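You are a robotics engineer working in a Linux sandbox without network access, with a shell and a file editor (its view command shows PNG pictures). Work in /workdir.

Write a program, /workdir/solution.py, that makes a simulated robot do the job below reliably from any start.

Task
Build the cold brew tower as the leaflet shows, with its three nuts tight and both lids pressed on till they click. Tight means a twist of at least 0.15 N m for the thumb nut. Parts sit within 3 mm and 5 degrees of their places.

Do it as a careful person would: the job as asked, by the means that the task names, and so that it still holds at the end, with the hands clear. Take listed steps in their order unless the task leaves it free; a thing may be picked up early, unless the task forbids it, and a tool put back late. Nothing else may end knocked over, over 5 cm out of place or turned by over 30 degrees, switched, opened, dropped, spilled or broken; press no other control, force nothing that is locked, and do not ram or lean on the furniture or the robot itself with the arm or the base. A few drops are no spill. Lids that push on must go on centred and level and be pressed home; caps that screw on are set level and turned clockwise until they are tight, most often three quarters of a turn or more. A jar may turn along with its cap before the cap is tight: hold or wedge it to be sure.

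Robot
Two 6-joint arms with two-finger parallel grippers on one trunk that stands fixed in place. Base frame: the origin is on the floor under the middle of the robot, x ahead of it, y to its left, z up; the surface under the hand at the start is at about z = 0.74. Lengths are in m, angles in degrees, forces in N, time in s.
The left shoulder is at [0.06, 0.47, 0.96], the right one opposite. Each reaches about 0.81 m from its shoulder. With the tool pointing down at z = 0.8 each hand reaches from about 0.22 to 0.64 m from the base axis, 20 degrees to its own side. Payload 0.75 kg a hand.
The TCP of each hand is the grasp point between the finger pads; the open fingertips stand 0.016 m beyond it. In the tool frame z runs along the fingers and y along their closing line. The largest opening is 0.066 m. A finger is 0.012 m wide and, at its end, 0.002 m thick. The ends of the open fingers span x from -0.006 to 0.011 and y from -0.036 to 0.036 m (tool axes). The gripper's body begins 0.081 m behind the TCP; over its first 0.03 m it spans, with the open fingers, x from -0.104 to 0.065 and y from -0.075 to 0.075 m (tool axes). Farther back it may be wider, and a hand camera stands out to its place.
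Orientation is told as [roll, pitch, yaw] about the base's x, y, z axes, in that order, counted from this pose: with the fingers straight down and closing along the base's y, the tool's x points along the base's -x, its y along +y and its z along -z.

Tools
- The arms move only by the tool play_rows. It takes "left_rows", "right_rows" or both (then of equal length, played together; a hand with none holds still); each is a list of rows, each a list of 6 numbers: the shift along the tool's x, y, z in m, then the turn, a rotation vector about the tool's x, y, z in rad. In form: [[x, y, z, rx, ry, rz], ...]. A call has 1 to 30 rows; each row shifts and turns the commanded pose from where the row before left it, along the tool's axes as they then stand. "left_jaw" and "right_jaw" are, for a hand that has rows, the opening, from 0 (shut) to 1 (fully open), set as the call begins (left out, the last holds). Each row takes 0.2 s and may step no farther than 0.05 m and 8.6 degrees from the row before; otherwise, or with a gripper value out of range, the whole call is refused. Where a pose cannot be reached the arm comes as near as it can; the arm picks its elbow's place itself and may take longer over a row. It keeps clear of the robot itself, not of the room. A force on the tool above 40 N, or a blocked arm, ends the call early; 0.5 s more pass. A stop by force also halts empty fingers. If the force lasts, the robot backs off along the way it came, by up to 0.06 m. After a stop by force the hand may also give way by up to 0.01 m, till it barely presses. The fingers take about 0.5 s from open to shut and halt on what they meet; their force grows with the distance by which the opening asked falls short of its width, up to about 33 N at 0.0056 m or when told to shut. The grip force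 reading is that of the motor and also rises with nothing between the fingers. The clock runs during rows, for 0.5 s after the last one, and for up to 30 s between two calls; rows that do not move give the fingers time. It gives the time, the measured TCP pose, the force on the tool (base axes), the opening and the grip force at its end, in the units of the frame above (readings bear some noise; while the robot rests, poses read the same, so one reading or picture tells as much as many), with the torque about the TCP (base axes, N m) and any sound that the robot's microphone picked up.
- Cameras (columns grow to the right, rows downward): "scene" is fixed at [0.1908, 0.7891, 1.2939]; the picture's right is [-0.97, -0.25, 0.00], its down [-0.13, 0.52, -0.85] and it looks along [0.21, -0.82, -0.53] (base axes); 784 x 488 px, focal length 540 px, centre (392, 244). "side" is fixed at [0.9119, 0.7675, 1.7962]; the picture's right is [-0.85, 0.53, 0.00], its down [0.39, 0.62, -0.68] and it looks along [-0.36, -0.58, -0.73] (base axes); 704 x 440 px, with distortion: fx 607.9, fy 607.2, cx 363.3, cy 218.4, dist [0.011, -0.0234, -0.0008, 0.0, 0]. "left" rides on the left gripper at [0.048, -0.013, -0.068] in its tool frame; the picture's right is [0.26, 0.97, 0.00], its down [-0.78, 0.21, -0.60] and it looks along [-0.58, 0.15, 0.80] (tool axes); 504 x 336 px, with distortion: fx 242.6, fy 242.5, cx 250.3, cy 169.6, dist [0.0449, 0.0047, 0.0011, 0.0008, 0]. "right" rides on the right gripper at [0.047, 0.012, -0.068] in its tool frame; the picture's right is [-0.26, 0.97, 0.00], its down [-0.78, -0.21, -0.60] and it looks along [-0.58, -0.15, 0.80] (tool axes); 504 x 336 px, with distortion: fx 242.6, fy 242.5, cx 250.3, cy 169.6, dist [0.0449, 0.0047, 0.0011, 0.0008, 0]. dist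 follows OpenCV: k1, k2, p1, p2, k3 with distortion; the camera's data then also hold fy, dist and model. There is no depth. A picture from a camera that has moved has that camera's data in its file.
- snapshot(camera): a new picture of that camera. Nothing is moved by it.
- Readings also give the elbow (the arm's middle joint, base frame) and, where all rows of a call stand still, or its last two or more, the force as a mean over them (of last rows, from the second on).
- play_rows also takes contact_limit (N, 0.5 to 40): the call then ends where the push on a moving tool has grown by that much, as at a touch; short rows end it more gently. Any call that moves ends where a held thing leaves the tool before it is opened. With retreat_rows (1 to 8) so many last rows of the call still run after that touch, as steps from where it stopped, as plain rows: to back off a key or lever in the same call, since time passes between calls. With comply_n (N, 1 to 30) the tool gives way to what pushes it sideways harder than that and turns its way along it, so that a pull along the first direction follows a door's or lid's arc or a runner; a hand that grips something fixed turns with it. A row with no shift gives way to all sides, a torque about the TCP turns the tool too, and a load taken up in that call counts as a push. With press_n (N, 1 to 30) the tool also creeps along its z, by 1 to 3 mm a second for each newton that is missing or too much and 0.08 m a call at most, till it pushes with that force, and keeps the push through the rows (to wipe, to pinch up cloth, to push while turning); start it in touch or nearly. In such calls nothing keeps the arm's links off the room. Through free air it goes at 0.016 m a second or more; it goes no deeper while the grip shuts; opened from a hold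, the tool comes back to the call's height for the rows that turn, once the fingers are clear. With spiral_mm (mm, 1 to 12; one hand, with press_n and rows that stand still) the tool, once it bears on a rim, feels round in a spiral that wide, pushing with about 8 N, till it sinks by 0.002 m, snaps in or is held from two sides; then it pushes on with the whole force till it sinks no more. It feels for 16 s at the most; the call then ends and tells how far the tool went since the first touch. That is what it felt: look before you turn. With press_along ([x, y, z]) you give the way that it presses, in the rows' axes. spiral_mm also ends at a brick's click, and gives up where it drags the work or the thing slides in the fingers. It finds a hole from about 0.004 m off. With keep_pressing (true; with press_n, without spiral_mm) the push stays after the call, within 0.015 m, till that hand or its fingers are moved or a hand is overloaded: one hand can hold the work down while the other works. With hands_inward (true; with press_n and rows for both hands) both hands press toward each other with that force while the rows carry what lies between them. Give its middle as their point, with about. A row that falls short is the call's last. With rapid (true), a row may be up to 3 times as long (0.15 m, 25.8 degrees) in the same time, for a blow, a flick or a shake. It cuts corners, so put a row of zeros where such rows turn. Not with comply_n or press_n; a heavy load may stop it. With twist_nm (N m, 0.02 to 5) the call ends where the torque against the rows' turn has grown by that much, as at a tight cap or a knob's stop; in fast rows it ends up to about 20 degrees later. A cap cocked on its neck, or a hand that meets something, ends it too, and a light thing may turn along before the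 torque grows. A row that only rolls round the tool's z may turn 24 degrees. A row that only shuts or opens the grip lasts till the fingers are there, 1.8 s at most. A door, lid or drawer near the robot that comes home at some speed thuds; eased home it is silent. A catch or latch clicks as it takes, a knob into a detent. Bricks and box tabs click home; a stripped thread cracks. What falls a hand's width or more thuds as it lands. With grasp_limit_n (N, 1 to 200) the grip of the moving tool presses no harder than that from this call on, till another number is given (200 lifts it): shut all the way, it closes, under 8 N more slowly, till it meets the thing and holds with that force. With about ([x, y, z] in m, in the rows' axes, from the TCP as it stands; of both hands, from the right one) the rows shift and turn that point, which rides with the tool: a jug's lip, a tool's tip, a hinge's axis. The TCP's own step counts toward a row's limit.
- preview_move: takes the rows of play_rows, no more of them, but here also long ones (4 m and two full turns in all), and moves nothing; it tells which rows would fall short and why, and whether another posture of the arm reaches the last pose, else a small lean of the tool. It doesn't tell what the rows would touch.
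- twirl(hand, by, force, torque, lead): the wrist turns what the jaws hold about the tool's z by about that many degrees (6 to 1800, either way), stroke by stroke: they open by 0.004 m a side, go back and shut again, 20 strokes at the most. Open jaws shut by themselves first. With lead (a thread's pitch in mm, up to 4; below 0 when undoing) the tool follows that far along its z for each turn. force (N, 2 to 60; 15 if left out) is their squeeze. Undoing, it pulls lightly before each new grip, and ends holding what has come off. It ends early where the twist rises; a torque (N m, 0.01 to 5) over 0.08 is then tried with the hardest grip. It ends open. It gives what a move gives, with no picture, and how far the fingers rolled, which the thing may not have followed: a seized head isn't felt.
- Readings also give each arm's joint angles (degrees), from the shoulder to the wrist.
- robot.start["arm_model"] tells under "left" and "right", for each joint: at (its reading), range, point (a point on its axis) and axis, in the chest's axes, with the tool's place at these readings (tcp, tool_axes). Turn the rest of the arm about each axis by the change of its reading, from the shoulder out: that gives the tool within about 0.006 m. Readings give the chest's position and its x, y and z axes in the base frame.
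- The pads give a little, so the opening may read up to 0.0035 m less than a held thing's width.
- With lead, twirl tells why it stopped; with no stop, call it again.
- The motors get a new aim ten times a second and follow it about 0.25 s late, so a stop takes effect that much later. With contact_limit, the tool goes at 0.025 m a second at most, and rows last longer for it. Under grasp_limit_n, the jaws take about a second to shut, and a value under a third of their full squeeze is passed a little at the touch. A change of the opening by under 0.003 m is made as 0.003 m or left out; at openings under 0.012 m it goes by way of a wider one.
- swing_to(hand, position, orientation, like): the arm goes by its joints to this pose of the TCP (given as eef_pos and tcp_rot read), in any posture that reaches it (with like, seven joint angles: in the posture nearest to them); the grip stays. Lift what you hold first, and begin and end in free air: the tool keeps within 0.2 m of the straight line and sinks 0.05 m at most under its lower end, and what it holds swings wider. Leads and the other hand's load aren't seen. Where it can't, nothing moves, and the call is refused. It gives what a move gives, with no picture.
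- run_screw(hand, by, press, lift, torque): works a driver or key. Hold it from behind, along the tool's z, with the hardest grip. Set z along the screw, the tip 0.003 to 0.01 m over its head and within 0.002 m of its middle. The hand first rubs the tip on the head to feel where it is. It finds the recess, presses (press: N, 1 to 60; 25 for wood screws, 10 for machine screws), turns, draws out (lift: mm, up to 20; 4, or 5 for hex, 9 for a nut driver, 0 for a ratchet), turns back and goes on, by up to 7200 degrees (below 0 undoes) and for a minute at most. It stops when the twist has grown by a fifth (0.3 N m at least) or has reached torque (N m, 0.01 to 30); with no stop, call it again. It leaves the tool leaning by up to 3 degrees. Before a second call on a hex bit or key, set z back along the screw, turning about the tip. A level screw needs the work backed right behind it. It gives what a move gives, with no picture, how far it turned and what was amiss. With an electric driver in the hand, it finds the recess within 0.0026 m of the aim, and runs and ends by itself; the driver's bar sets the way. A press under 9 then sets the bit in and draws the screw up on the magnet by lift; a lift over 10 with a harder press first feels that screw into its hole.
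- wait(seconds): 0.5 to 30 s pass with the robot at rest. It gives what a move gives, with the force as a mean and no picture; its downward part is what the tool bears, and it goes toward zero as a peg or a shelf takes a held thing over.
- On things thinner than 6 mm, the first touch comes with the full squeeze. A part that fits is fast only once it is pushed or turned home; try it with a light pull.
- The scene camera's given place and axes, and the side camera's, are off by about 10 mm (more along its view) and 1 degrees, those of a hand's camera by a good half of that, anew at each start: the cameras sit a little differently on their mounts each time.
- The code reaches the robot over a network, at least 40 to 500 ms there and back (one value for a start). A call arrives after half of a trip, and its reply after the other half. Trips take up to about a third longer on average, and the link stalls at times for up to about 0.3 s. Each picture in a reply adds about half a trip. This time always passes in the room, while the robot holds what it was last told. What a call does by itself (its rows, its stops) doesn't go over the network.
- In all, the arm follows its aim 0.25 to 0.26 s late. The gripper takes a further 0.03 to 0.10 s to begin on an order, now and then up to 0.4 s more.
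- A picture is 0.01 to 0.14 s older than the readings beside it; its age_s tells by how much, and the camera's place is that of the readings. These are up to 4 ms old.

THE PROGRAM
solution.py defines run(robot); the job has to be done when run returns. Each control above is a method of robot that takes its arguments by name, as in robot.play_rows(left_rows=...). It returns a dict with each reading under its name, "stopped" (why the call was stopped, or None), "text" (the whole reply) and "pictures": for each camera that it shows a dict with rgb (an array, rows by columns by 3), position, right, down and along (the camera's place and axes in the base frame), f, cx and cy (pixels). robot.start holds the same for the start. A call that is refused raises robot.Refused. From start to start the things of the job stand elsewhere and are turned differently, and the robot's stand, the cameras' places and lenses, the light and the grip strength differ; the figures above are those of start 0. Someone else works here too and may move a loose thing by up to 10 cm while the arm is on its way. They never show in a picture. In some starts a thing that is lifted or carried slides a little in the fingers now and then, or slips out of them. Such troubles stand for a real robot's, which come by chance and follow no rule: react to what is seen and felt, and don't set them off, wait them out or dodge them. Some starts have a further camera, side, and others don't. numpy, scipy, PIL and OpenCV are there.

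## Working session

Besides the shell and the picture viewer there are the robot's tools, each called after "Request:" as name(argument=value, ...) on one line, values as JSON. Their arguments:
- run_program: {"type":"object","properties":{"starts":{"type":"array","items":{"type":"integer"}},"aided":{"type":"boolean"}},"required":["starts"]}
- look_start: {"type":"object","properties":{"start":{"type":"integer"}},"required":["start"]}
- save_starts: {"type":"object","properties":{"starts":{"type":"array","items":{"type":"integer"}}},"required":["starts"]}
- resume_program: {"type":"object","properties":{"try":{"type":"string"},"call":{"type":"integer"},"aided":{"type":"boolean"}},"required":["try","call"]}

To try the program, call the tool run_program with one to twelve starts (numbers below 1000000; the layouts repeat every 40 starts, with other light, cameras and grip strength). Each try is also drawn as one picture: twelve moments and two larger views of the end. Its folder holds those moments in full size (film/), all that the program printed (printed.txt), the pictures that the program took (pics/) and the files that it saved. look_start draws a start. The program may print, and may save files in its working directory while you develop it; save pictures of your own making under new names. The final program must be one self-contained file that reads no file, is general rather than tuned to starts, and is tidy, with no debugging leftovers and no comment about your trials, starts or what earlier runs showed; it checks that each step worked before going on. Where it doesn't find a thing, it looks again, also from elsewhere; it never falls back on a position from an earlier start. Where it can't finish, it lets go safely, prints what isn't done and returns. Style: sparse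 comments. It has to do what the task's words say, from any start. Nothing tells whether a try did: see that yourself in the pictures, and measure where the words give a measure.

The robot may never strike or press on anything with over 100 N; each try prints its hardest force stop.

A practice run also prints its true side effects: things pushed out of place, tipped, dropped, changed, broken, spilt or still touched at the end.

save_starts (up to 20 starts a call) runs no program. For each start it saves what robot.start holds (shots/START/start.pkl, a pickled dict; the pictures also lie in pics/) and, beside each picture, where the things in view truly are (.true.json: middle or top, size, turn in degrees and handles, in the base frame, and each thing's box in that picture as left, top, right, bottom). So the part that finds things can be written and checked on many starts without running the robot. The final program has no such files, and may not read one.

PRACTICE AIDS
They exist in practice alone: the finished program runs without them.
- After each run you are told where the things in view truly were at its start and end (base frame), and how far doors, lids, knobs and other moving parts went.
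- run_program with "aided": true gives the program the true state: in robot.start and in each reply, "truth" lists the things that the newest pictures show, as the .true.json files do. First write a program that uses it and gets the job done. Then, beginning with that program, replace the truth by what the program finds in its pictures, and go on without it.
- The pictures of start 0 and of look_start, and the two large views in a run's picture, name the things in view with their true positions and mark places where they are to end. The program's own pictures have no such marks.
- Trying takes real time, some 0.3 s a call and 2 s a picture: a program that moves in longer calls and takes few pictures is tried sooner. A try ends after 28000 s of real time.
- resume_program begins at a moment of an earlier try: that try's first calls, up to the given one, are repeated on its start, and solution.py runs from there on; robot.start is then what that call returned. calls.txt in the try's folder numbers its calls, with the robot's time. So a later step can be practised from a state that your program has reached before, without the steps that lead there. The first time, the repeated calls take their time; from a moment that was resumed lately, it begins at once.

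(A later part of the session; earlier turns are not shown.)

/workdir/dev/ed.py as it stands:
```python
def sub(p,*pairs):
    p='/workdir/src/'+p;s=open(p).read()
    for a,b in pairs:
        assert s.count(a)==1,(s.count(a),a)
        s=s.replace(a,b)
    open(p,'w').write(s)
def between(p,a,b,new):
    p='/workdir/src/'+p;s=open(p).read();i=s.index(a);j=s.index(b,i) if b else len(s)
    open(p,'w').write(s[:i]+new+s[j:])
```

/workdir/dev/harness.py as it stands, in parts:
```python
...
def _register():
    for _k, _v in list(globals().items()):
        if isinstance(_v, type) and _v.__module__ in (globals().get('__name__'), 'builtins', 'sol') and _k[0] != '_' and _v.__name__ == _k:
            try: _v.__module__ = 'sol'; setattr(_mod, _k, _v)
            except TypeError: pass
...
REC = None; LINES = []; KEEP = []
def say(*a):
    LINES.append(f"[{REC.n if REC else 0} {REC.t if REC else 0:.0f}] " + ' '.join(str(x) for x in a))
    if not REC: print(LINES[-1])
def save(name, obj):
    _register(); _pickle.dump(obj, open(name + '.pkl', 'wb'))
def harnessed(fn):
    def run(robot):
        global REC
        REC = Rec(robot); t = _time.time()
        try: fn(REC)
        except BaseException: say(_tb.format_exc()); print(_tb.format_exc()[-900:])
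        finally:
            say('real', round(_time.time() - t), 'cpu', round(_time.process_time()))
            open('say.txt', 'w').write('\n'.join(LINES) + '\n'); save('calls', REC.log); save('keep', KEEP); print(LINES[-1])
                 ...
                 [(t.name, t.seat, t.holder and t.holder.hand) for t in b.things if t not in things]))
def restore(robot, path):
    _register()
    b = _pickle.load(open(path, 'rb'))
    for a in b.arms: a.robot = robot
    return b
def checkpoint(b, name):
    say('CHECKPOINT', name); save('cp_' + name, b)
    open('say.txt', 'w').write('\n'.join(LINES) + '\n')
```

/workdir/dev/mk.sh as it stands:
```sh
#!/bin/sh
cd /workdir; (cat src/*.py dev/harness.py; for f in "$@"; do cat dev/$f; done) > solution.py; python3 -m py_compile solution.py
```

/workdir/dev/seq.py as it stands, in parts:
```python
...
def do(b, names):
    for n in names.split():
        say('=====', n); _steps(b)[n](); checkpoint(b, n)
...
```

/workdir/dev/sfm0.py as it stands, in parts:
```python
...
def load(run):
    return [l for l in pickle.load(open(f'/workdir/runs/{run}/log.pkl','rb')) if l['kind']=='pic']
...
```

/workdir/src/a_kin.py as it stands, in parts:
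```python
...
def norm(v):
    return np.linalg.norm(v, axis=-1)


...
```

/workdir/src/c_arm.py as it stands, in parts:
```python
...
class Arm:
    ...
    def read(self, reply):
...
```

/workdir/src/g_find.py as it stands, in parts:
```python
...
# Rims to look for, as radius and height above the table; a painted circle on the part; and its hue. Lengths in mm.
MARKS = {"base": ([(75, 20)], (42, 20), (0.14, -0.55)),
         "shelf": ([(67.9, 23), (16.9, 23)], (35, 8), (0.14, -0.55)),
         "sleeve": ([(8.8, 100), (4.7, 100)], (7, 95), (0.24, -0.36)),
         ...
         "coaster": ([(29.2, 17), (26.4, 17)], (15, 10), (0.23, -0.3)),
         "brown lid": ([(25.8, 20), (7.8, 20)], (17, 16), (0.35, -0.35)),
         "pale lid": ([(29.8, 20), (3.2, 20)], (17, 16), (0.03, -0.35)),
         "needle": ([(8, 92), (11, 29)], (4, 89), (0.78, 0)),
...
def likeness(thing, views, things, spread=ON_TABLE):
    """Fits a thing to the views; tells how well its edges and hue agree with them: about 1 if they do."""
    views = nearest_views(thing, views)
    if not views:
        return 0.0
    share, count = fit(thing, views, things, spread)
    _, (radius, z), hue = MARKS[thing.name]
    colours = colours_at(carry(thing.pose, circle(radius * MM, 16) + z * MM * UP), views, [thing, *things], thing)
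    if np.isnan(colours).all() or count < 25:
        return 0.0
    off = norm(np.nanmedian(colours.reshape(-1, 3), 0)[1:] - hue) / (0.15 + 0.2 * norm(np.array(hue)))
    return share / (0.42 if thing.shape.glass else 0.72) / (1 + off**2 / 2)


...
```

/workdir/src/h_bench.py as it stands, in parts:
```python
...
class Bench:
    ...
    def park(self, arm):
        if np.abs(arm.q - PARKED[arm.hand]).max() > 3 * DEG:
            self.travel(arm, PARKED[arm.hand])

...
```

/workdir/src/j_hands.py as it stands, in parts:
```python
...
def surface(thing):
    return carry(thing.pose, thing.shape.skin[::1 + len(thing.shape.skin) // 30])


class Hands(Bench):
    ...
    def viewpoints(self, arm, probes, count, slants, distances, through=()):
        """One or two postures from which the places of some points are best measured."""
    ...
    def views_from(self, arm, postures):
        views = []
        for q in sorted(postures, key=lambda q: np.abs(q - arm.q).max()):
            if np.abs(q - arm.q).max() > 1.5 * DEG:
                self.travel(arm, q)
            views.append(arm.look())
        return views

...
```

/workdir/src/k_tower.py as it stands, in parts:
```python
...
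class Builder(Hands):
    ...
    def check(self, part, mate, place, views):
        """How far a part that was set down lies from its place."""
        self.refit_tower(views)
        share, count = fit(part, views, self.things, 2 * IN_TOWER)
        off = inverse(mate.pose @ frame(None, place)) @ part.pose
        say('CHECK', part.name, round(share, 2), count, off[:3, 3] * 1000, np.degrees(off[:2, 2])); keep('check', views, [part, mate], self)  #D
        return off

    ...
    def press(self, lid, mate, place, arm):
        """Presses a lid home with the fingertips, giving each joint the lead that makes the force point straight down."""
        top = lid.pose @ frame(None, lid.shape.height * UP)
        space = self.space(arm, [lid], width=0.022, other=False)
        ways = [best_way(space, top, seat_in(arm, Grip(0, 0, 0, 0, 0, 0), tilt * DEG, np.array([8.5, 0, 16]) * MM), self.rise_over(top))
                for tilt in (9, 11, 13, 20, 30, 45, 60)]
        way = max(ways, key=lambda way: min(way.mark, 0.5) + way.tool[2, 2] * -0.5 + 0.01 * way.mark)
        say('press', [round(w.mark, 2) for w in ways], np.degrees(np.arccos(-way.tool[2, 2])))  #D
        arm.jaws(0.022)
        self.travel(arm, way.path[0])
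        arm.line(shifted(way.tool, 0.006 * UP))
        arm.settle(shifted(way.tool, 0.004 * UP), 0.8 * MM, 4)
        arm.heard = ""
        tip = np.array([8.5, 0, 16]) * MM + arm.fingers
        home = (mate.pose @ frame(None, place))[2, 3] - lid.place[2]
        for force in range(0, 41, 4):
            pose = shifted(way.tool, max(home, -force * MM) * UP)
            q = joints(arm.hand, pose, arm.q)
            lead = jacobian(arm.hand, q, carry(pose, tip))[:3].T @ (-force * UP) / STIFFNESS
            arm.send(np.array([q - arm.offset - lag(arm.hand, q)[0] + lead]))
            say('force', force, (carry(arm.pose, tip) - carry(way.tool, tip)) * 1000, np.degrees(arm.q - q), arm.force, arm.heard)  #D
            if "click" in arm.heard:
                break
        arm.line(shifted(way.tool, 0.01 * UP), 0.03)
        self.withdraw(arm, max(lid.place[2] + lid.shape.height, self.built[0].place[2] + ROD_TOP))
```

```bash
cd /workdir; cut -c1-220 runs/016_start7/say.txt | head -90; cd dev; python3 kv.py 16
```

```text
[0 169] ===== stand
[5 180] inspect base 1.12 [ 0.05  0.12 -0.71] [493.35 -23.51 740.21]
[5 180] stand [493.35 -23.51 740.21] -34.65121667520521 to [360.   -20.   740.92]
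[5 180] slide ['left', 'right']
[12 194] rod 5.8
[18 206] rod 5.5
[32 236] inspect base 1.17 [3.46 0.18 0.07] [363.46 -19.82 740.28]
[32 236] stand [363.46 -19.82 740.28] -1.602605413833964 to [360.   -20.   740.92]
[32 236] CHECKPOINT stand
[32 236] ===== coaster
[37 252] inspect coaster 1.09 [-0.16  0.05 -0.45] [ 408.54 -393.11  745.69]
[37 252] plan coaster [0.0, np.float64(0.57)] (0.0, 55, array([ -14.,   41.,  112.,   56.,   67., -153.]))
[41 260] last look 0.69 142 0.95 [-0.08 -0.44 -0.64]
[47 268] grip 56.9 [ 0.24  0.34 -0.14]
[49 271] in hand 1 0.7 147 pad [0.16 1.72 0.54] foot [0.14 1.69 0.54] [-0.07  0.17  0.11] 56.9
[49 271] bring 0.45 [[32.0, 28.0, 76.0, 56.0, 80.0, -100.0], [32.0, 51.0, 83.0, 65.0, 65.0, -127.0]]
[57 293] tower 0.94 782 [-1.12  0.33  0.42] [0.   0.01 0.08]
[65 312] in hand 1 0.65 225 pad [-0.14 -1.74  0.27] foot [-0.16 -1.78  0.27] [-0.09  0.24  0.1 ] 56.9
[65 312] tower 0.78 781 [ 0.05 -0.08 -0.13] [ 0.03  0.01 -0.01]
[65 312] off [ 2.44 -0.45 11.16] 0.3
[71 320] settled [-0.15 -0.65  4.43]
[72 321] probed [0.32 0.64 0.58] [-4.8 -3.5  2. ]
[80 336] pushed [-0.12  1.13 -0.61]
[88 357] tower 0.96 652 [-0.18 -0.06  0.3 ] [-0.04 -0.02  0.04]
[88 357] CHECK coaster 0.75 167 [ 0.84  0.61 -0.64] [ 0.37 -0.91]
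[88 357] CHECKPOINT coaster
[88 357] ===== beaker
[95 377] inspect beaker 1.0 [ 0.83  0.36 -1.26] [ 718.01 -374.94  741.49]
[95 377] plan beaker [0.0, np.float64(1.17)] (0.0235, 60, array([ 19.,  55.,  71., -90.,  32., 111.]))
[99 385] last look 0.4 92 0.9 [-1.15  0.96 -0.53]
[106 394] grip 5.5 [ 0.38 -1.22  2.2 ]
[108 397] in hand 1 0.52 171 pad [-1.83  1.51  0.85] foot [2.91 1.06 0.4 ] [-0.03 -4.93  1.23] 4.3
[108 397] bring 0.98 [[38.0, 41.0, 46.0, 56.0, 105.0, -98.0], [38.0, 54.0, 65.0, 53.0, 86.0, -124.0]]
[121 433] in hand 1 0.42 320 pad [ 0.91 -0.72 -1.59] foot [ 3.82 -3.4  -0.94] [ 0.68 -3.43 -1.53] 3.8
[121 433] tower 0.72 708 [ 0.23 -0.04 -0.13] [-0.04  0.11 -0.39]
[121 433] mate 0.6 147 [-0.47 -0.6  -0.58]
[121 433] off [-3.92  5.01 10.17] 4.2
[126 440] settled [-0.35  0.15  8.46]
[127 442] probed [0.16 0.96 0.52] [-5.8 -4.6  0.8]
[128 443] lower 0 [0.21 1.25 1.1 ] [ 8.2  5.3 -1.9]
[137 467] tower 0.72 604 [-0.15 -0.07 -0.16] [-0.04  0.08  0.09]
[137 467] CHECK beaker 0.43 175 [ 0.31  3.45 -0.6 ] [ 0.75 -0.08]
[137 467] CHECKPOINT beaker
[137 467] ===== brown
[143 485] inspect brown lid 1.13 [ 0.35 -0.25  0.14] [ 367.57 -309.52  745.95]
[143 485] plan brown lid [0.0, np.float64(0.41)] (0.0155, 12, array([ 30.,  28., 112., -10.,  50., 146.]))
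[148 500] last look 0.94 129 1.28 [ 0.05 -0.01 -0.14]
[154 508] grip 19.0 [-0.92 -1.27 -0.41]
[156 511] in hand 1 0.92 96 pad [-0.91 -2.62 -0.28] foot [-0.88 -2.75 -0.32] [-0.25  0.02 -0.42] 18.7
[156 511] bring 0.29 [[56.0, 29.0, 57.0, 4.0, 82.0, -15.0], [56.0, 37.0, 79.0, 5.0, 53.0, -17.0]]
[164 535] tower 0.82 637 [0.26 0.38 0.21] [ 0.1  -0.27  0.24]
[174 559] in hand 1 0.68 158 pad [ 0.22  0.18 -0.22] foot [-0.27 -1.14  0.02] [ 0.16 -4.67 -0.01] 18.2
[174 559] tower 0.67 589 [-0.61 -0.61  0.15] [ 0.08  0.1  -0.02]
[174 559] mate 0.39 229 [0.61 0.07 0.44]
[174 559] off [-1.23  0.44 18.98] 4.0
[180 568] settled [ 0.35 -0.57 16.29]
[181 569] probed [-0.05 -0.78 -0.47] [-0.2  0.3  2.5]
[182 571] lower 0 [0.55 0.74 2.81] [-4.8 -7.2  3.1]
[193 595] tower 0.79 592 [0.13 0.14 0.13] [-0.09 -0.07 -0.03]
[193 595] CHECK brown lid 0.76 152 [0.11 0.87 2.31] [ 1.   -1.57]
[193 595] CHECKPOINT lid_beaker
[193 595] press [np.float64(0.3), np.float64(0.26), np.float64(0.67), np.float64(0.19), np.float64(0.15), np.float64(0.69), np.float64(1.01)] 12.504991969148303
[200 610] force 0 [-0.67  0.16  4.17] [ 0.01 -0.36 -0.21  0.19  0.6  -0.17] [-2.6 -5.  -0.1] 
[201 611] force 4 [-0.12  0.01  0.47] [-0.01 -0.39  0.16  0.07 -0.01 -0.2 ] [1.3 0.9 2.8] 
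[202 612] force 8 [-0.24  0.12  0.03] [-0.01 -0.36  0.21  0.12 -0.11 -0.16] [-0.2 -0.8  8.6] 
[203 614] ODD play_rows {'heard': 'snap'}
[203 614] force 12 [-0.52  0.5  -0.96] [ 0.07 -0.25  0.21  0.01 -0.22 -0.04] [ 0.  -1.3 14.6] snap
[204 615] force 16 [-0.76  0.36 -1.04] [ 0.07 -0.23  0.19  0.07 -0.13 -0.06] [ 1.9  2.9 19.5] snap
[205 616] force 20 [-0.85  0.41 -1.15] [ 0.06 -0.29  0.34  0.1  -0.31 -0.07] [ 3.3  3.2 25.5] snap
[206 618] force 24 [-0.86  0.4  -1.27] [ 0.06 -0.31  0.4   0.1  -0.4  -0.07] [ 3.4  3.9 31.8] snap
[207 619] force 28 [-0.86  0.4  -1.36] [ 0.06 -0.3   0.4   0.1  -0.41 -0.07] [ 3.3  6.2 35.7] snap
[208 620] force 32 [-1.04  0.22 -1.46] [ 0.07 -0.32  0.44  0.11 -0.4  -0.07] [ 1.   2.3 39.3] snap
[209 622] ODD play_rows {'stopped': 'stopped in row 2 (right hand): the force on the tool passed its limit at 42 N (the readings are from after the stop); the commanded pose is now the measured one', 'stops so far': '1, 
[209 622] Traceback (most recent call last):
  File "solution.py", line 1761, in run
    try: fn(REC)
         ~~^^^^^
  File "solution.py", line 1803, in run
    do(b, "stand coaster beaker brown")
    ~~^^^^^^^^^^^^^^^^^^^^^^^^^^^^^^^^^
  File "solution.py", line 1798, in do
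    say('=====', n); _steps(b)[n](); checkpoint(b, n)
                     ~~~~~~~~~~~~^^
  File "solution.py", line 1787, in <lambda>
    'brown': lambda: lid('brown lid', 'beaker', .05),
                     ~~~^^^^^^^^^^^^^^^^^^^^^^^^^^^^
  File "solution.py", line 1783, in lid
    checkpoint(b, 'lid_' + mate); b.press(L(name), L(mate), [0, 0, z], b.right)
                                  ~~~~~~~^^^^^^^^^^^^^^^^^^^^^^^^^^^^^^^^^^^^^^
  File "solution.py", line 1715, in press
0 inspect base L2 | 1 inspect base L7 | 2 inspect coaster L11 | 3 last coaster L13 | 4 hand coaster L15 | 5 hand coaster L18 | 6 gauge coaster L19 | 7 check coaster L25 | 8 inspect beaker L28 | 9 last beaker L30 | 10 hand beaker L32 | 11 hand beaker L34 | 12 gauge beaker L36 | 13 check beaker L42 | 14 inspect brown lid L45 | 15 last brown lid L47 | 16 hand brown lid L49 | 17 hand brown lid L52 | 18 gauge brown lid L54 | 19 check brown lid L60
```

View /workdir/runs/016_start7/film.png

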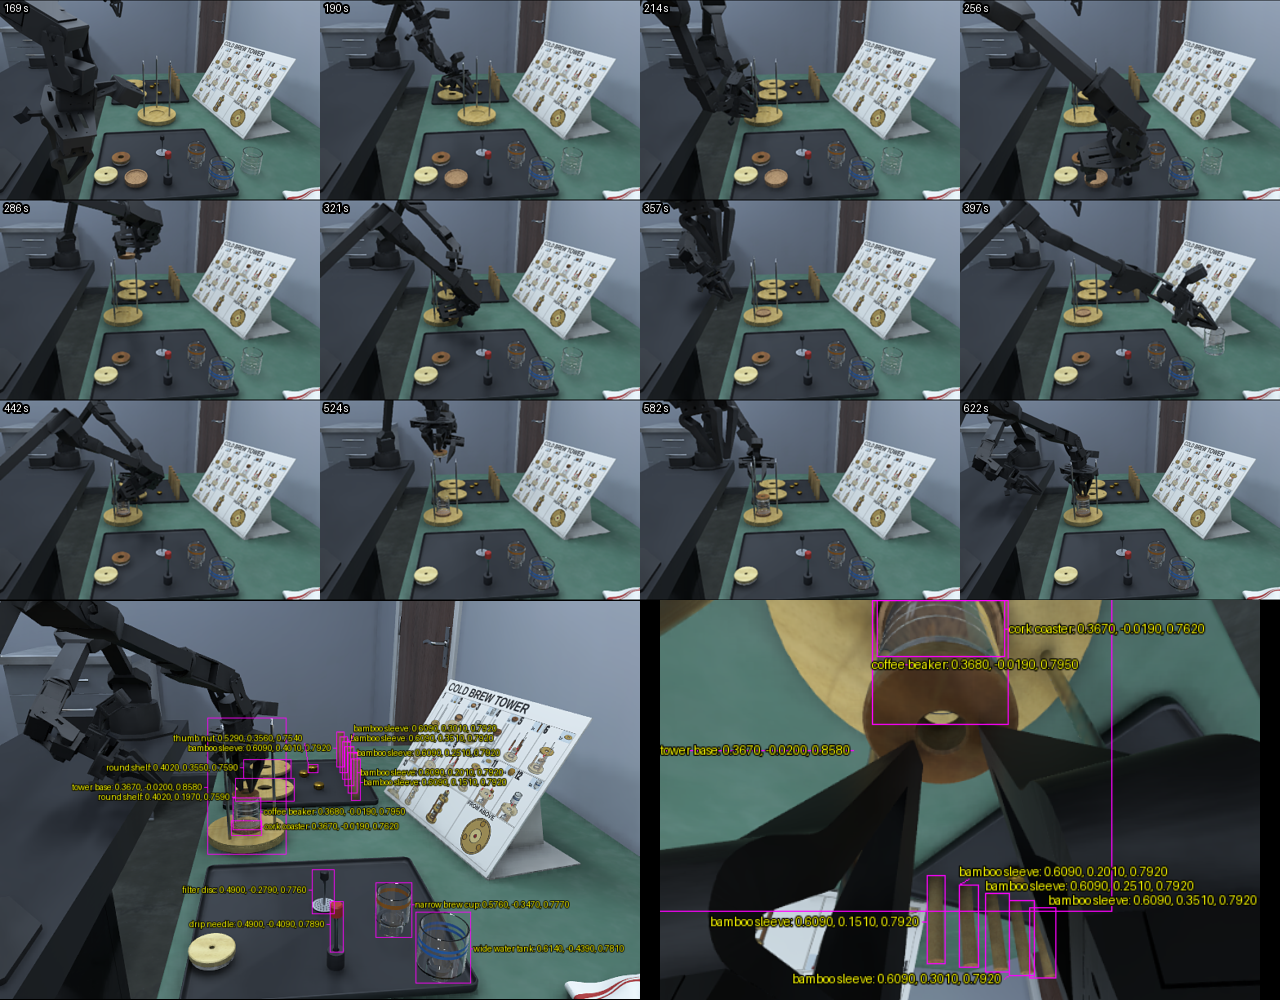

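```bash
cd /workdir/dev; python3 - <<'E'
from ed import *
sub('k_tower.py',('if "click" in arm.heard','if "snap" in arm.heard'))
E
cat > y1.py <<'E'
@harnessed
def run(robot):
    b = restore(robot, '/workdir/runs/016_start7/cp_lid_beaker.pkl'); L = b.last_built
    b.press(L('brown lid'), L('beaker'), [0, 0, .05], b.right)
    probes = surface(L('brown lid')); b.park(b.right)
    b.check(L('brown lid'), L('beaker'), [0, 0, .05], b.views_from(b.left, b.viewpoints(b.left, probes, 2, (65, 80), (.15, .2, .25), [L('brown lid')])))
    checkpoint(b, 'brown')
    do(b, "low0 low1 low2 shelf0 cup filter")
E
./mk.sh seq.py y1.py; sed -n '284,290p' ../runs/016_start7/calls.txt; head -3 ../runs/016_start7/calls.txt; tail -2 ../runs/016_start7/calls.txt; python3 kv.py 16 12 13 18 19
```

```text
284 589.2 s swing_to
285 592.5 s play_rows
286 594.7 s play_rows
287 594.9 s snapshot
288 597.0 s play_rows
289 601.8 s play_rows
290 605.1 s play_rows
1 0.9 s swing_to
2 2.1 s swing_to
3 5.1 s play_rows
302 620.5 s play_rows
303 621.6 s play_rows
```

View /workdir/pics/m.png

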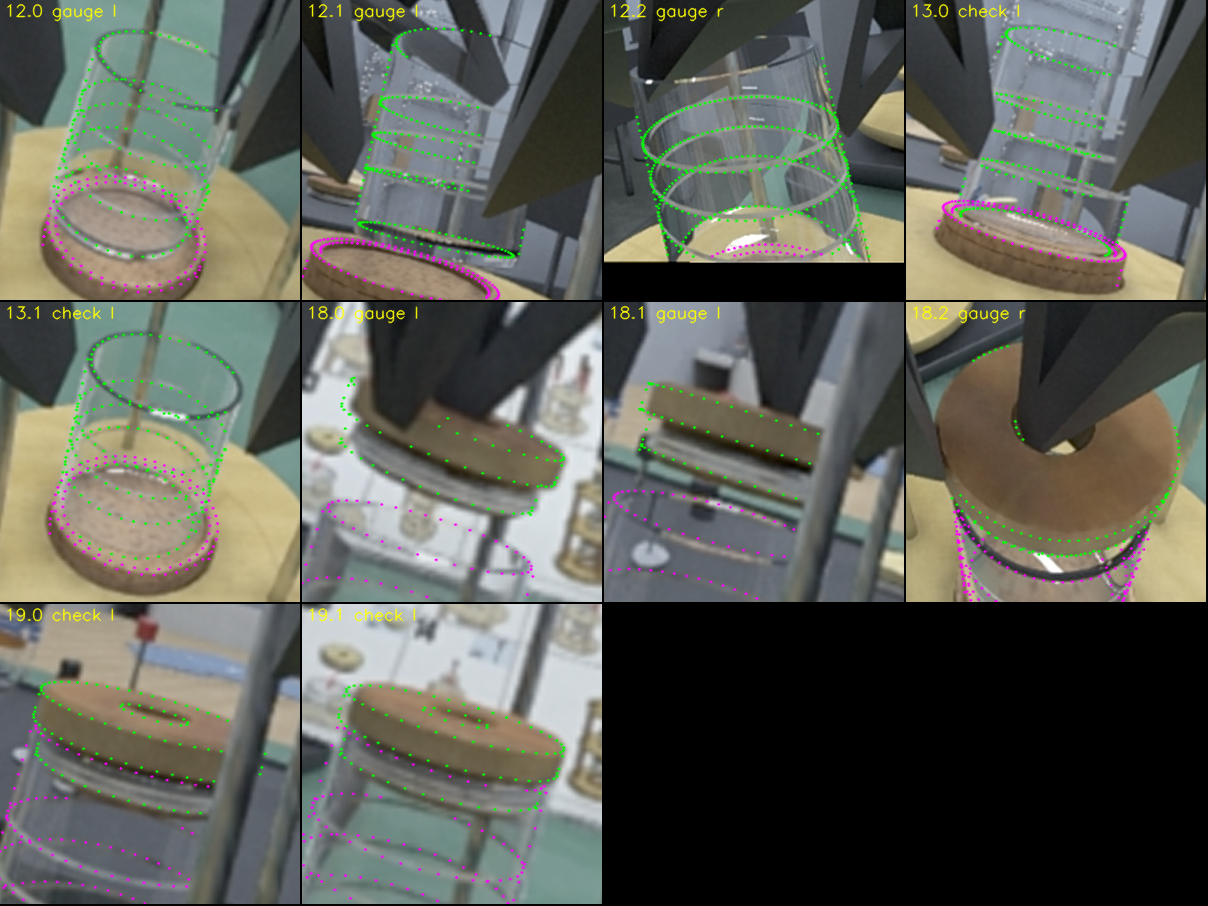

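```bash
cd /workdir/dev; python3 - <<'E'
s=open('harness.py').read()
s=s.replace("def restore(robot, path):\n    _register()\n    b = _pickle.load(open(path, 'rb'))\n","def restore(robot, path, n=0):\n    _register()\n    b = _pickle.load(open(path, 'rb')); robot.n = getattr(b, 'call_no', n)\n")
s=s.replace("say('CHECKPOINT', name); save('cp_' + name, b)","b.call_no = REC.n; say('CHECKPOINT', name); save('cp_' + name, b)")
s=s.replace("print(_tb.format_exc()[-900:])","print(_tb.format_exc()[-300:])")
open('harness.py','w').write(s)
E
sed -i "s#cp_lid_beaker.pkl')#cp_lid_beaker.pkl', 287)#" y1.py; ./mk.sh seq.py y1.py
```

```text
(no output)
```

Request:
resume_program(try="016_start7", call=287)

```text
start 7: the program ran to its end; ended at 1118 s after 275 calls; force stops 0; side effects: none; picture: runs/017_start7/film.png
truly, at the start (base frame, m): tower base middle [0.497, -0.025, 0.858], turned -125.0 degrees; bamboo sleeve middle [0.609, 0.401, 0.792], turned 90.0 degrees; bamboo sleeve middle [0.609, 0.351, 0.792], turned 90.0 degrees; bamboo sleeve middle [0.609, 0.301, 0.792], turned 90.0 degrees; bamboo sleeve middle [0.609, 0.251, 0.792], turned 90.0 degrees; bamboo sleeve middle [0.609, 0.201, 0.792], turned 90.0 degrees; bamboo sleeve middle [0.609, 0.151, 0.792], turned 90.0 degrees; round shelf middle [0.402, 0.355, 0.759], turned -90.0 degrees; round shelf middle [0.402, 0.197, 0.759], turned -90.0 degrees; cork coaster middle [0.411, -0.394, 0.751], turned -3.0 degrees; coffee beaker middle [0.721, -0.377, 0.77], turned 87.0 degrees; narrow brew cup middle [0.576, -0.347, 0.777], turned -151.0 degrees; filter disc middle [0.49, -0.279, 0.776], turned -154.0 degrees; wide water tank middle [0.614, -0.439, 0.781], turned -92.0 degrees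; drip needle middle [0.49, -0.409, 0.789], turned 90.0 degrees; thumb nut middle [0.529, 0.356, 0.754], turned 90.0 degrees
truly, at the end (base frame, m): tower base middle [0.368, -0.02, 0.858], turned -92.0 degrees; bamboo sleeve middle [0.609, 0.401, 0.792], turned 90.0 degrees; bamboo sleeve middle [0.609, 0.351, 0.792], turned 90.0 degrees; bamboo sleeve middle [0.609, 0.301, 0.792], turned 90.0 degrees; bamboo sleeve middle [0.339, -0.066, 0.807], turned 31.0 degrees; bamboo sleeve middle [0.343, 0.028, 0.808], turned 78.0 degrees; bamboo sleeve middle [0.423, -0.022, 0.807], turned -32.0 degrees; round shelf middle [0.402, 0.355, 0.759], turned -90.0 degrees; round shelf middle [0.368, -0.02, 0.859], turned 28.0 degrees; cork coaster middle [0.369, -0.02, 0.762], turned 25.0 degrees; coffee beaker middle [0.37, -0.019, 0.795], turned -111.0 degrees; narrow brew cup middle [0.576, -0.347, 0.777], turned -151.0 degrees; filter disc middle [0.49, -0.279, 0.776], turned -154.0 degrees; wide water tank middle [0.614, -0.439, 0.781], turned -92.0 degrees; drip needle middle [0.49, -0.409, 0.789], turned 90.0 degrees; thumb nut middle [0.529, 0.356, 0.754], turned 90.0 degrees
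d
    arm = self.fetch(name, mate.pose @ frame(None, place))
  File "solution.py", line 1631, in fetch
    views = self.inspect(self.nearest_arm(thing), thing)
  File "solution.py", line 1383, in inspect
    raise Trouble(f"the {thing.name} can't be made out")
sol.Trouble: the cup can't be made out

[562 1117] real 480 cpu 28
```

```bash
cd /workdir; grep -v '^ ' runs/017_start7/say.txt | cut -c1-170 | head -120; cd dev; python3 kv.py 17
```

```text
[287 594] press [np.float64(0.3), np.float64(0.26), np.float64(0.67), np.float64(0.19), np.float64(0.15), np.float64(0.69), np.float64(1.01)] 12.504991969148303
[293 608] force 0 [1.76 1.71 5.82] [ 0.02 -0.32 -0.55 -0.2   0.38 -0.15] [-0.1 -0.1  0.9] 
[294 609] force 4 [0.13 0.63 0.67] [ 0.02 -0.26 -0.11  0.01  0.17 -0.16] [0.9 1.  2.8] 
[295 610] force 8 [0.03 0.81 0.13] [-0.01 -0.25 -0.01  0.18 -0.02 -0.18] [0.  1.3 9.1] 
[296 612] ODD play_rows {'heard': 'snap'}
[296 612] force 12 [ 0.07  0.71 -0.87] [ 0.03 -0.24  0.19 -0.   -0.32 -0.05] [ 1.2  2.4 15.5] snap
[307 638] tower 0.79 845 [ 0.65  0.26 -1.34] [-0.   -0.06  0.33]
[307 638] CHECK brown lid 0.78 240 [-0.02  1.22  2.24] [ 1.14 -1.61]
[307 638] CHECKPOINT brown
[307 638] ===== low0
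[312 648] inspect sleeve 1.18 [-0.58 -0.33 -0.03] [604.65 152.32 745.38]
[312 648] plan sleeve [np.float64(1.21), 0.0] (0.0, 45, array([-42.,  51.,  63.,  51.,  52., -88.]))
[316 655] last look 0.74 65 1.12 [-0.18  0.43  0.19]
[319 660] grip 16.6 [-0.96  0.75 -2.33]
[321 663] in hand 1 1.0 78 pad [0.32 0.27 0.51] foot [ 0.14 -1.95  0.55] [ 1.03  0.61 -1.04] 16.6
[321 663] bring 1.08 [[-42.0, 36.0, 45.0, -40.0, 76.0, 64.0], [-42.0, 45.0, 73.0, -54.0, 50.0, 94.0]]
[330 685] in hand 1 0.62 125 pad [-0.55  2.39 -0.83] foot [ 0.79  3.13 -0.79] [-0.18 -1.06  0.11] 16.6
[330 685] tower 0.79 136 [ 0.62 -0.23  1.2 ] [0.04 0.11 0.14]
[330 685] off [  0.94  -5.06 224.12] 1.3
[336 693] settled [ -0.33  -0.59 218.58]
[337 695] probed [-0.92  0.48 -1.04] [ 8.5 -7.9  2.3]
[338 697] lower 172 [ 0.42 -1.22  2.46] [ 7.  -5.3  1.6]
[339 699] lower 138 [ 1.25 -0.68  0.26] [ 0.8 -1.   1.8]
[340 701] lower 103 [ 1.17 -1.14  0.91] [ 0.3 -0.6  1.9]
[341 703] lower 69 [ 1.29 -0.77  0.57] [ 0.  -0.2  2.2]
[342 705] lower 34 [ 0.7  -0.84  0.  ] [ 0.5 -1.7  1.9]
[343 708] lower 0 [ 1.1  -0.06  1.05] [ 0.7 -0.9  2.3]
[351 725] tower 0.79 132 [0.78 0.31 0.27] [ 0.    0.04 -0.56]
[351 725] CHECK sleeve 0.0 0 [-0.79  0.21 -0.23] [-0.04  0.  ]
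[351 725] CHECKPOINT low0
[351 725] ===== low1
[357 742] inspect sleeve 1.01 [ 0.04 -1.12  0.21] [604.58 201.73 745.81]
[357 742] plan sleeve [np.float64(1.22), 0.0] (0.0, 35, array([-36.,  50.,  60.,  37.,  60., -83.]))
[361 748] last look 0.76 67 0.83 [-0.45  0.76 -0.19]
[364 753] grip 17.0 [-0.22 -0.09 -0.85]
[366 756] in hand 1 0.87 76 pad [-0.09  0.16  0.22] foot [ 0.17 -0.04  0.23] [ 0.17 -0.09 -0.12] 17.0
[366 756] bring 1.2 [[-71.0, 32.0, 46.0, 35.0, 98.0, -81.0], [-71.0, 39.0, 78.0, 39.0, 66.0, -104.0]]
[376 777] in hand 1 0.81 160 pad [ 0.29  0.31 -0.11] foot [ 0.2   0.12 -0.11] [ 0.06  0.12 -0.05] 17.0
[376 777] tower 0.78 200 [ 0.37 -0.24 -0.2 ] [-0.04  0.02 -0.23]
[376 777] off [  0.88   1.93 227.  ] 0.2
[382 785] settled [  1.12  -0.99 220.68]
[383 786] probed [ 0.17  0.94 -0.79] [  3.3 -10.7   2.7]
[384 789] lower 173 [ 0.25  1.12 -0.88] [ 1.8 -6.8  1. ]
[385 791] lower 138 [0.04 0.24 0.19] [-1.   0.8  2.1]
[386 793] lower 103 [ 0.02  1.55 -0.17] [ 0.4 -1.1  1.8]
[387 795] lower 69 [0.26 1.   0.28] [ 1.4 -0.5  2.8]
[388 797] lower 34 [-0.13  0.48  0.92] [-0.4  1.6  2.2]
[389 799] lower 0 [0.01 0.53 0.55] [-1.5  0.8  3.5]
[396 814] tower 0.8 198 [ 0.32 -0.24  0.03] [-0.06  0.   -0.04]
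[396 814] CHECK sleeve 0.0 0 [-0.37  0.18  0.02] [ 0.   -0.06]
[396 814] CHECKPOINT low1
[396 814] ===== low2
[402 830] inspect sleeve 1.29 [-0.13 -0.17 -0.13] [604.25 252.69 745.56]
[402 830] plan sleeve [np.float64(1.21), 0.0] (0.0, 45, array([ -36.,   49.,   66.,   50.,   64., -101.]))
[406 836] last look 0.71 61 1.13 [-0.03  0.   -0.09]
[410 842] grip 16.8 [ 0.43  0.96 -1.58]
[412 845] in hand 1 0.86 70 pad [0.13 0.11 0.49] foot [0.18 0.01 0.49] [ 0.05  0.02 -0.06] 16.8
[412 845] bring 1.16 [[-75.0, 36.0, 44.0, 39.0, 78.0, -62.0], [-75.0, 45.0, 73.0, 53.0, 51.0, -92.0]]
[421 865] in hand 1 0.82 167 pad [ 0.48  0.91 -0.6 ] foot [ 1.27  0.65 -0.59] [ 0.36 -0.29 -0.36] 16.8
[421 865] tower 0.72 238 [ 0.47 -0.07 -0.44] [ 0.   -0.12 -0.04]
[421 865] off [  2.62  -0.25 225.35] 0.5
[427 873] settled [ -0.59  -1.75 221.84]
[428 874] probed [ 0.42 -0.66  3.87] [ 2.  -6.4  1.7]
[434 884] in hand 1 0.89 180 pad [ 0.22  0.16 -0.24] foot [-1.51 -0.55 -0.23] [-0.32  1.23  0.31] 16.8
[434 884] tower 0.76 251 [ 0.    0.24 -0.2 ] [-0.01  0.    0.01]
[434 884] off [  1.01   0.01 224.29] 1.5
[437 888] settled [  0.02   0.33 221.12]
[438 890] probed [-1.06 -0.08 -0.69] [ 2.4 -6.9  1. ]
[439 892] lower 173 [-0.39 -0.36  2.1 ] [0.  0.  0.8]
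[440 894] lower 138 [-1.34  0.9   1.13] [ 0.6 -1.4  2.1]
[441 896] lower 103 [-1.42  0.1   0.73] [-0.1 -0.9  2. ]
[442 898] lower 69 [-1.52  0.72  2.2 ] [ 1.  -0.2  1.1]
[443 900] lower 34 [-1.23  1.24 -0.48] [-1.2  3.4  1.8]
[444 902] lower 0 [-0.93  0.58  0.76] [-0.5 -0.9  3.4]
[451 917] tower 0.76 238 [-0.34 -0.11 -0.16] [-0.03  0.03 -0.39]
[451 917] CHECK sleeve 0.0 0 [ 0.64 -0.07  0.12] [-0.03 -0.03]
[451 917] CHECKPOINT low2
[451 917] ===== shelf0
[456 932] inspect shelf 1.12 [-0.7  -0.67  0.66] [397.2  197.5  755.86]
[456 932] plan shelf [np.float64(1.27), 0.0] (0.042, 50, array([-19.,  50.,  85., -53.,  69., 132.]))
[460 940] last look 0.67 89 0.94 [-0.09  0.08  0.22]
[465 947] grip 52.6 [ 1.46 -2.33  2.18]
[467 950] in hand 1 0.82 73 pad [-1.67  0.16 -1.69] foot [-1.09 -0.48 -5.74] [-3.64  0.19  3.81] 49.9
[467 950] bring 1.27 [[-71.0, 21.0, 86.0, 54.0, 60.0, -94.0], [-71.0, 33.0, 94.0, 67.0, 49.0, -116.0]]
[476 973] in hand 1 0.8 258 pad [ 0.14 -1.84 -0.72] foot [-0.   -2.33 -1.32] [-1.06  0.27  0.13] 49.9
[476 973] tower 0.85 177 [0.01 0.12 0.41] [ 0.08 -0.06  0.06]
[476 973] off [  3.42   2.85 127.21] 1.2
[479 977] settled [ -0.41  -0.16 125.16]
[480 979] probed [ 0.98 -0.29  3.53] [-0.3  0.5  2.8]
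[486 988] in hand 1 0.82 282 pad [-0.86  0.13 -0.27] foot [-0.21  1.18 -0.51] [-0.26  6.44 -0.02] 49.9
[486 988] tower 0.76 153 [-0.16 -0.2   0.4 ] [-0.16  0.12  0.02]
[486 988] off [  1.26  -1.58 128.87] 5.9
[489 992] settled [ -0.05   0.33 125.19]
[490 994] probed [ 0.94 -0.41  3.27] [-1.1  3.6  3.4]
[496 1002] in hand 1 0.86 239 pad [-0.48 -0.3  -0.7 ] foot [-0.07  0.32 -1.02] [-0.36  4.1   0.05] 49.9
[496 1002] tower 0.81 174 [ 0.   -0.17  0.18] [ 0.03 -0.06 -0.03]
[496 1002] off [  2.59  -1.38 127.76] 4.0
[502 1010] settled [  0.14   0.29 124.84]
[503 1011] probed [ 0.24 -0.65 -1.67] [0.  0.7 1.3]
[504 1014] lower 74 [ 0.51 -0.08  0.99] [ 0.8 -1.1  1.2]
[505 1016] lower 37 [-0.11 -0.88  0.4 ] [0.3 0.2 0.9]
[506 1018] lower 0 [ 0.14 -1.    1.81] [ 0.1 -1.   1.8]
[513 1032] tower 0.86 182 [-0.25  0.14  0.29] [ 0.11  0.   -0.01]
[513 1032] CHECK shelf 0.93 120 [ 0.22 -0.05 -0.97] [-0.08 -0.02]
[513 1032] CHECKPOINT shelf0
[513 1032] ===== cup
[517 1043] inspect cup 0.28 [-0.16  0.11 -0.52] [ 573.82 -345.6   745.23]
[529 1061] search cup 0.15 [array([ 573.95, -345.3 ,  745.2 ])]
[534 1072] inspect cup 0.29 [ 0.4  -0.48 -0.21] [ 574.35 -345.79  744.99]
[546 1089] search cup 0.15 [array([ 573.8 , -345.31,  744.78])]
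[550 1099] inspect cup 0.28 [ 0.33 -0.6   0.47] [ 574.14 -345.91  745.25]
[562 1117] search cup 0.15 [array([ 574.23, -345.74,  744.34])]
[562 1117] Traceback (most recent call last):
sol.Trouble: the cup can't be made out

[562 1117] real 480 cpu 28
0 check brown lid L8 | 1 inspect sleeve L11 | 2 last sleeve L13 | 3 hand sleeve L15 | 4 hand sleeve L17 | 5 gauge sleeve L18 | 6 check sleeve L29 | 7 inspect sleeve L32 | 8 last sleeve L34 | 9 hand sleeve L36 | 10 hand sleeve L38 | 11 gauge sleeve L39 | 12 check sleeve L50 | 13 inspect sleeve L53 | 14 last sleeve L55 | 15 hand sleeve L57 | 16 hand sleeve L59 | 17 gauge sleeve L60 | 18 hand sleeve L64 | 19 gauge sleeve L65 | 20 check sleeve L76 | 21 inspect shelf L79 | 22 last shelf L81 | 23 hand shelf L83 | 24 hand shelf L85 | 25 gauge shelf L86 | 26 hand shelf L90 | 27 gauge shelf L91 | 28 hand shelf L95 | 29 gauge shelf L96 | 30 check shelf L104 | 31 inspect cup L107 | 32 inspect cup L109 | 33 inspect cup L111
```

```bash
cd /workdir/dev; python3 kv.py 17 0 31 19 27.01 25.2
```

```text
(no output)
```

View /workdir/pics/m.png

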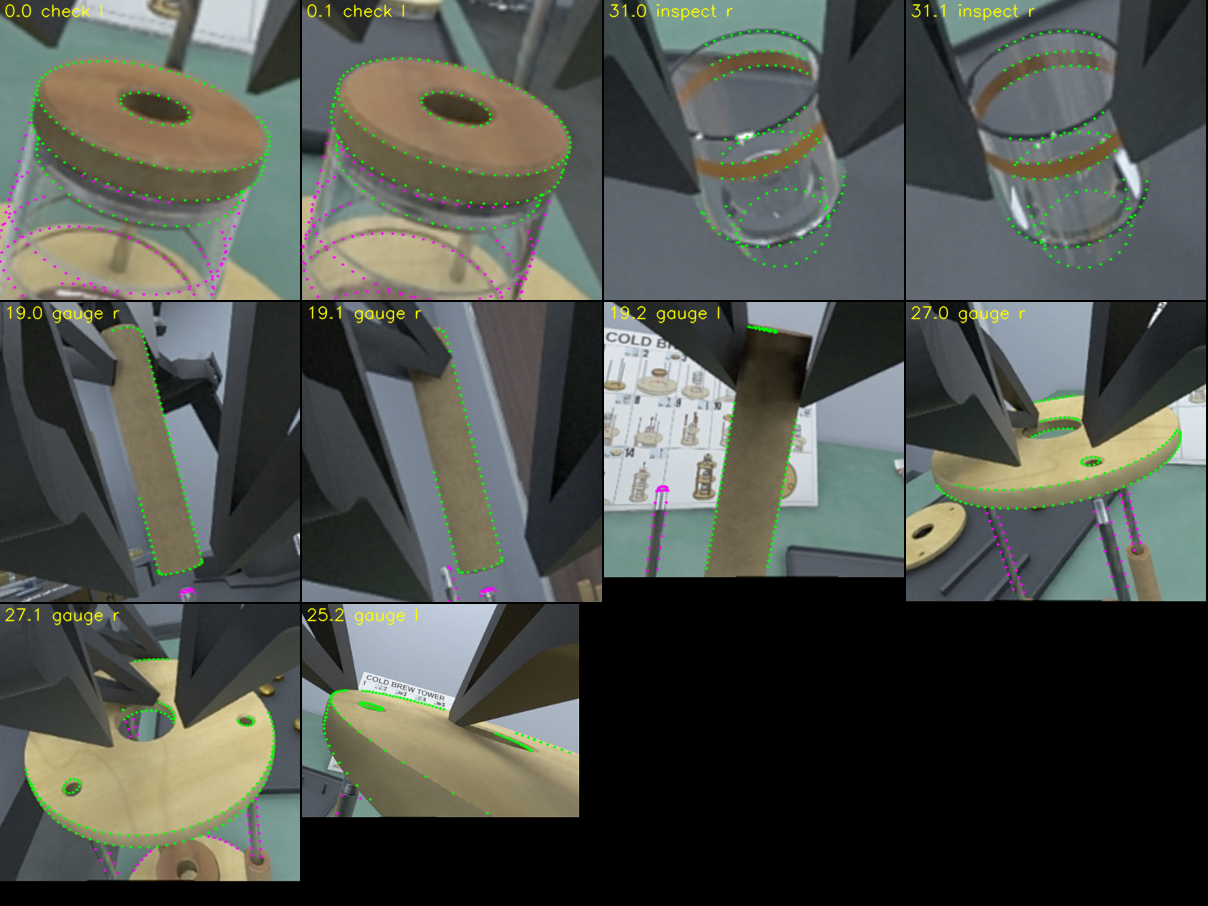

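```bash
cd /workdir/dev; python3 - <<'E'
from ed import *
sub('g_find.py',("""    off = norm(np.nanmedian(colours.reshape(-1, 3), 0)[1:] - hue) / (0.15 + 0.2 * norm(np.array(hue)))
""","""    seen = np.nanmedian(colours.reshape(-1, 3), 0)[1:]
    hue = np.multiply(hue, np.clip(seen @ hue / np.dot(hue, hue), 1, 4 if thing.name in ("cup", "tank") else 1))
    off = norm(seen - hue) / (0.15 + 0.2 * norm(hue))
"""),('(42, 20), (0.14, -0.55))','(42, 20), (0.14, -0.48))'),('(35, 8), (0.14, -0.55))','(35, 8), (0.14, -0.48))'),('(0.35, -0.35)','(0.35, -0.4)'),('(0.03, -0.35)','(0.07, -0.33)'))
E
cat > y1.py <<'E'
@harnessed
def run(robot):
    b = restore(robot, '/workdir/runs/017_start7/cp_shelf0.pkl'); L = b.last_built
    do(b, "cup filter high0 high1 high2 shelf1")
E
./mk.sh seq.py y1.py
```

```text
(no output)
```

Request:
resume_program(try="017_start7", call=513)

```text
start 7: the program ran to its end; ended at 1086 s after 24 calls; force stops 1, the hardest at 42 N; side effects: tower cup is still touched; picture: runs/018_start7/film.png
truly, at the start (base frame, m): tower base middle [0.497, -0.025, 0.858], turned -125.0 degrees; bamboo sleeve middle [0.609, 0.401, 0.792], turned 90.0 degrees; bamboo sleeve middle [0.609, 0.351, 0.792], turned 90.0 degrees; bamboo sleeve middle [0.609, 0.301, 0.792], turned 90.0 degrees; bamboo sleeve middle [0.609, 0.251, 0.792], turned 90.0 degrees; bamboo sleeve middle [0.609, 0.201, 0.792], turned 90.0 degrees; bamboo sleeve middle [0.609, 0.151, 0.792], turned 90.0 degrees; round shelf middle [0.402, 0.355, 0.759], turned -90.0 degrees; round shelf middle [0.402, 0.197, 0.759], turned -90.0 degrees; cork coaster middle [0.411, -0.394, 0.751], turned -3.0 degrees; coffee beaker middle [0.721, -0.377, 0.77], turned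 87.0 degrees; narrow brew cup middle [0.576, -0.347, 0.777], turned -151.0 degrees; filter disc middle [0.49, -0.279, 0.776], turned -154.0 degrees; wide water tank middle [0.614, -0.439, 0.781], turned -92.0 degrees; drip needle middle [0.49, -0.409, 0.789], turned 90.0 degrees; thumb nut middle [0.529, 0.356, 0.754], turned 90.0 degrees
truly, at the end (base frame, m): tower base middle [0.369, -0.03, 0.858], turned -97.0 degrees; bamboo sleeve middle [0.609, 0.401, 0.792], turned 90.0 degrees; bamboo sleeve middle [0.609, 0.351, 0.792], turned 90.0 degrees; bamboo sleeve middle [0.609, 0.301, 0.792], turned 90.0 degrees; bamboo sleeve middle [0.609, 0.251, 0.792], turned 90.0 degrees; bamboo sleeve middle [0.609, 0.201, 0.792], turned 90.0 degrees; bamboo sleeve middle [0.609, 0.151, 0.792], turned 91.0 degrees; round shelf middle [0.402, 0.355, 0.759], turned -90.0 degrees; round shelf middle [0.402, 0.197, 0.759], turned -90.0 degrees; cork coaster middle [0.37, -0.03, 0.762], turned 21.0 degrees; coffee beaker middle [0.371, -0.029, 0.795], turned -116.0 degrees; narrow brew cup middle [0.369, -0.019, 0.908], turned 40.0 degrees; filter disc middle [0.49, -0.279, 0.776], turned -154.0 degrees; wide water tank middle [0.614, -0.439, 0.781], turned -92.0 degrees; drip needle middle [0.49, -0.409, 0.789], turned 90.0 degrees; thumb nut middle [0.529, 0.356, 0.754], turned 90.0 degrees
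line 440, in send
    self.take(self.robot.play_rows(**chunks, **options), len(rows) > 1)
    ~~~~~~~~~^^^^^^^^^^^^^^^^^^^^^^^^^^^^^^^^^^^^^^^^^^^^^^^^^^^^^^^^^^
  File "solution.py", line 400, in take
    raise Halted(str(amiss))
sol.Halted: left hand out of reach, approached as far as the arm can

[537 1086] real 53 cpu 4
```

```bash
cd /workdir; grep -v '^  ' runs/018_start7/say.txt | cut -c1-300 | head -40; tail -12 runs/018_start7/calls.txt; grep -A1 'File' runs/018_start7/say.txt | grep -v File | cut -c1-150
```

```text
[513 1030] ===== cup
[514 1034] ODD play_rows {'stops so far': '1, the hardest at 42 N'}
[516 1040] ODD play_rows {'stops so far': '1, the hardest at 42 N'}
[517 1040] inspect cup 1.32 [ 0.07 -0.12 -0.59] [ 574.05 -345.84  745.15]
[517 1040] plan cup [0.0, np.float64(1.21)] (0.021500000000000002, 60, array([ 34.,  49.,  82., -71.,  65., 125.]))
[518 1045] ODD play_rows {'stops so far': '1, the hardest at 42 N'}
[519 1046] ODD play_rows {'stops so far': '1, the hardest at 42 N'}
[520 1049] ODD play_rows {'stops so far': '1, the hardest at 42 N'}
[521 1052] ODD play_rows {'stops so far': '1, the hardest at 42 N'}
[522 1052] last look 0.51 135 1.19 [-0.94  0.75  0.08]
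[523 1053] ODD play_rows {'stops so far': '1, the hardest at 42 N'}
[524 1054] ODD play_rows {'stops so far': '1, the hardest at 42 N'}
[525 1056] ODD play_rows {'stops so far': '1, the hardest at 42 N'}
[526 1057] ODD play_rows {'stops so far': '1, the hardest at 42 N'}
[527 1058] ODD play_rows {'stops so far': '1, the hardest at 42 N'}
[528 1060] ODD play_rows {'stops so far': '1, the hardest at 42 N'}
[528 1060] grip 5.0 [1.37 0.85 3.58]
[529 1063] ODD play_rows {'stops so far': '1, the hardest at 42 N'}
[530 1063] in hand 1 0.66 156 pad [-0.79  1.52 -0.86] foot [ 2.05  0.01 -1.22] [-0.16 -2.85  1.03] 3.1
[530 1063] bring 1.17 [[37.0, 40.0, 46.0, 57.0, 104.0, -95.0], [37.0, 46.0, 64.0, 55.0, 91.0, -115.0]]
[531 1068] ODD play_rows {'stops so far': '1, the hardest at 42 N'}
[532 1072] ODD play_rows {'stops so far': '1, the hardest at 42 N'}
[533 1075] ODD play_rows {'stops so far': '1, the hardest at 42 N'}
[534 1078] ODD play_rows {'stops so far': '1, the hardest at 42 N'}
[535 1084] ODD play_rows {'stops so far': '1, the hardest at 42 N'}
[537 1086] ODD play_rows {'left hand out of reach, approached as far as the arm can': 'row 6 (row 6: the arm is stretched; short by 0.01 m and 0.0 degrees)', 'stops so far': '1, the hardest at 42 N'}
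[537 1086] Traceback (most recent call last):
sol.Halted: left hand out of reach, approached as far as the arm can

[537 1086] real 53 cpu 4
526 1057.0 s play_rows
527 1058.1 s play_rows
528 1060.1 s play_rows
529 1062.9 s play_rows
530 1063.1 s snapshot
531 1067.8 s play_rows
532 1071.9 s play_rows
533 1074.8 s play_rows
534 1077.8 s play_rows
535 1083.6 s play_rows
536 1083.8 s snapshot
537 1086.3 s play_rows
    try: fn(REC)
--
    do(b, "cup filter high0 high1 high2 shelf1")
--
    say('=====', n); _steps(b)[n](); checkpoint(b, n)
--
    'cup': lambda: b.add('cup', L('shelf'), [0, 0, -.013], .021), 'filter': lambda: b.add('filter', L('cup'), [0, 0, .023], .041),
--
    goal = self.insert(arm, mate, place, entry, postures)
    self.gauge(arm, mate, postures)
--
    views = self.views_from(arm.partner, postures) + [arm.look()]
--
    self.travel(arm, q)
--
    arm.go(corner, speed)
--
    self.follow(np.linspace(self.q, goal, 30), speed)
--
    self.send(self.orders(np.column_stack([np.interp(marks, rows, angles) for angles in path.T])))
--
    self.take(self.robot.play_rows(**chunks, **options), len(rows) > 1)
--
    raise Halted(str(amiss))
```

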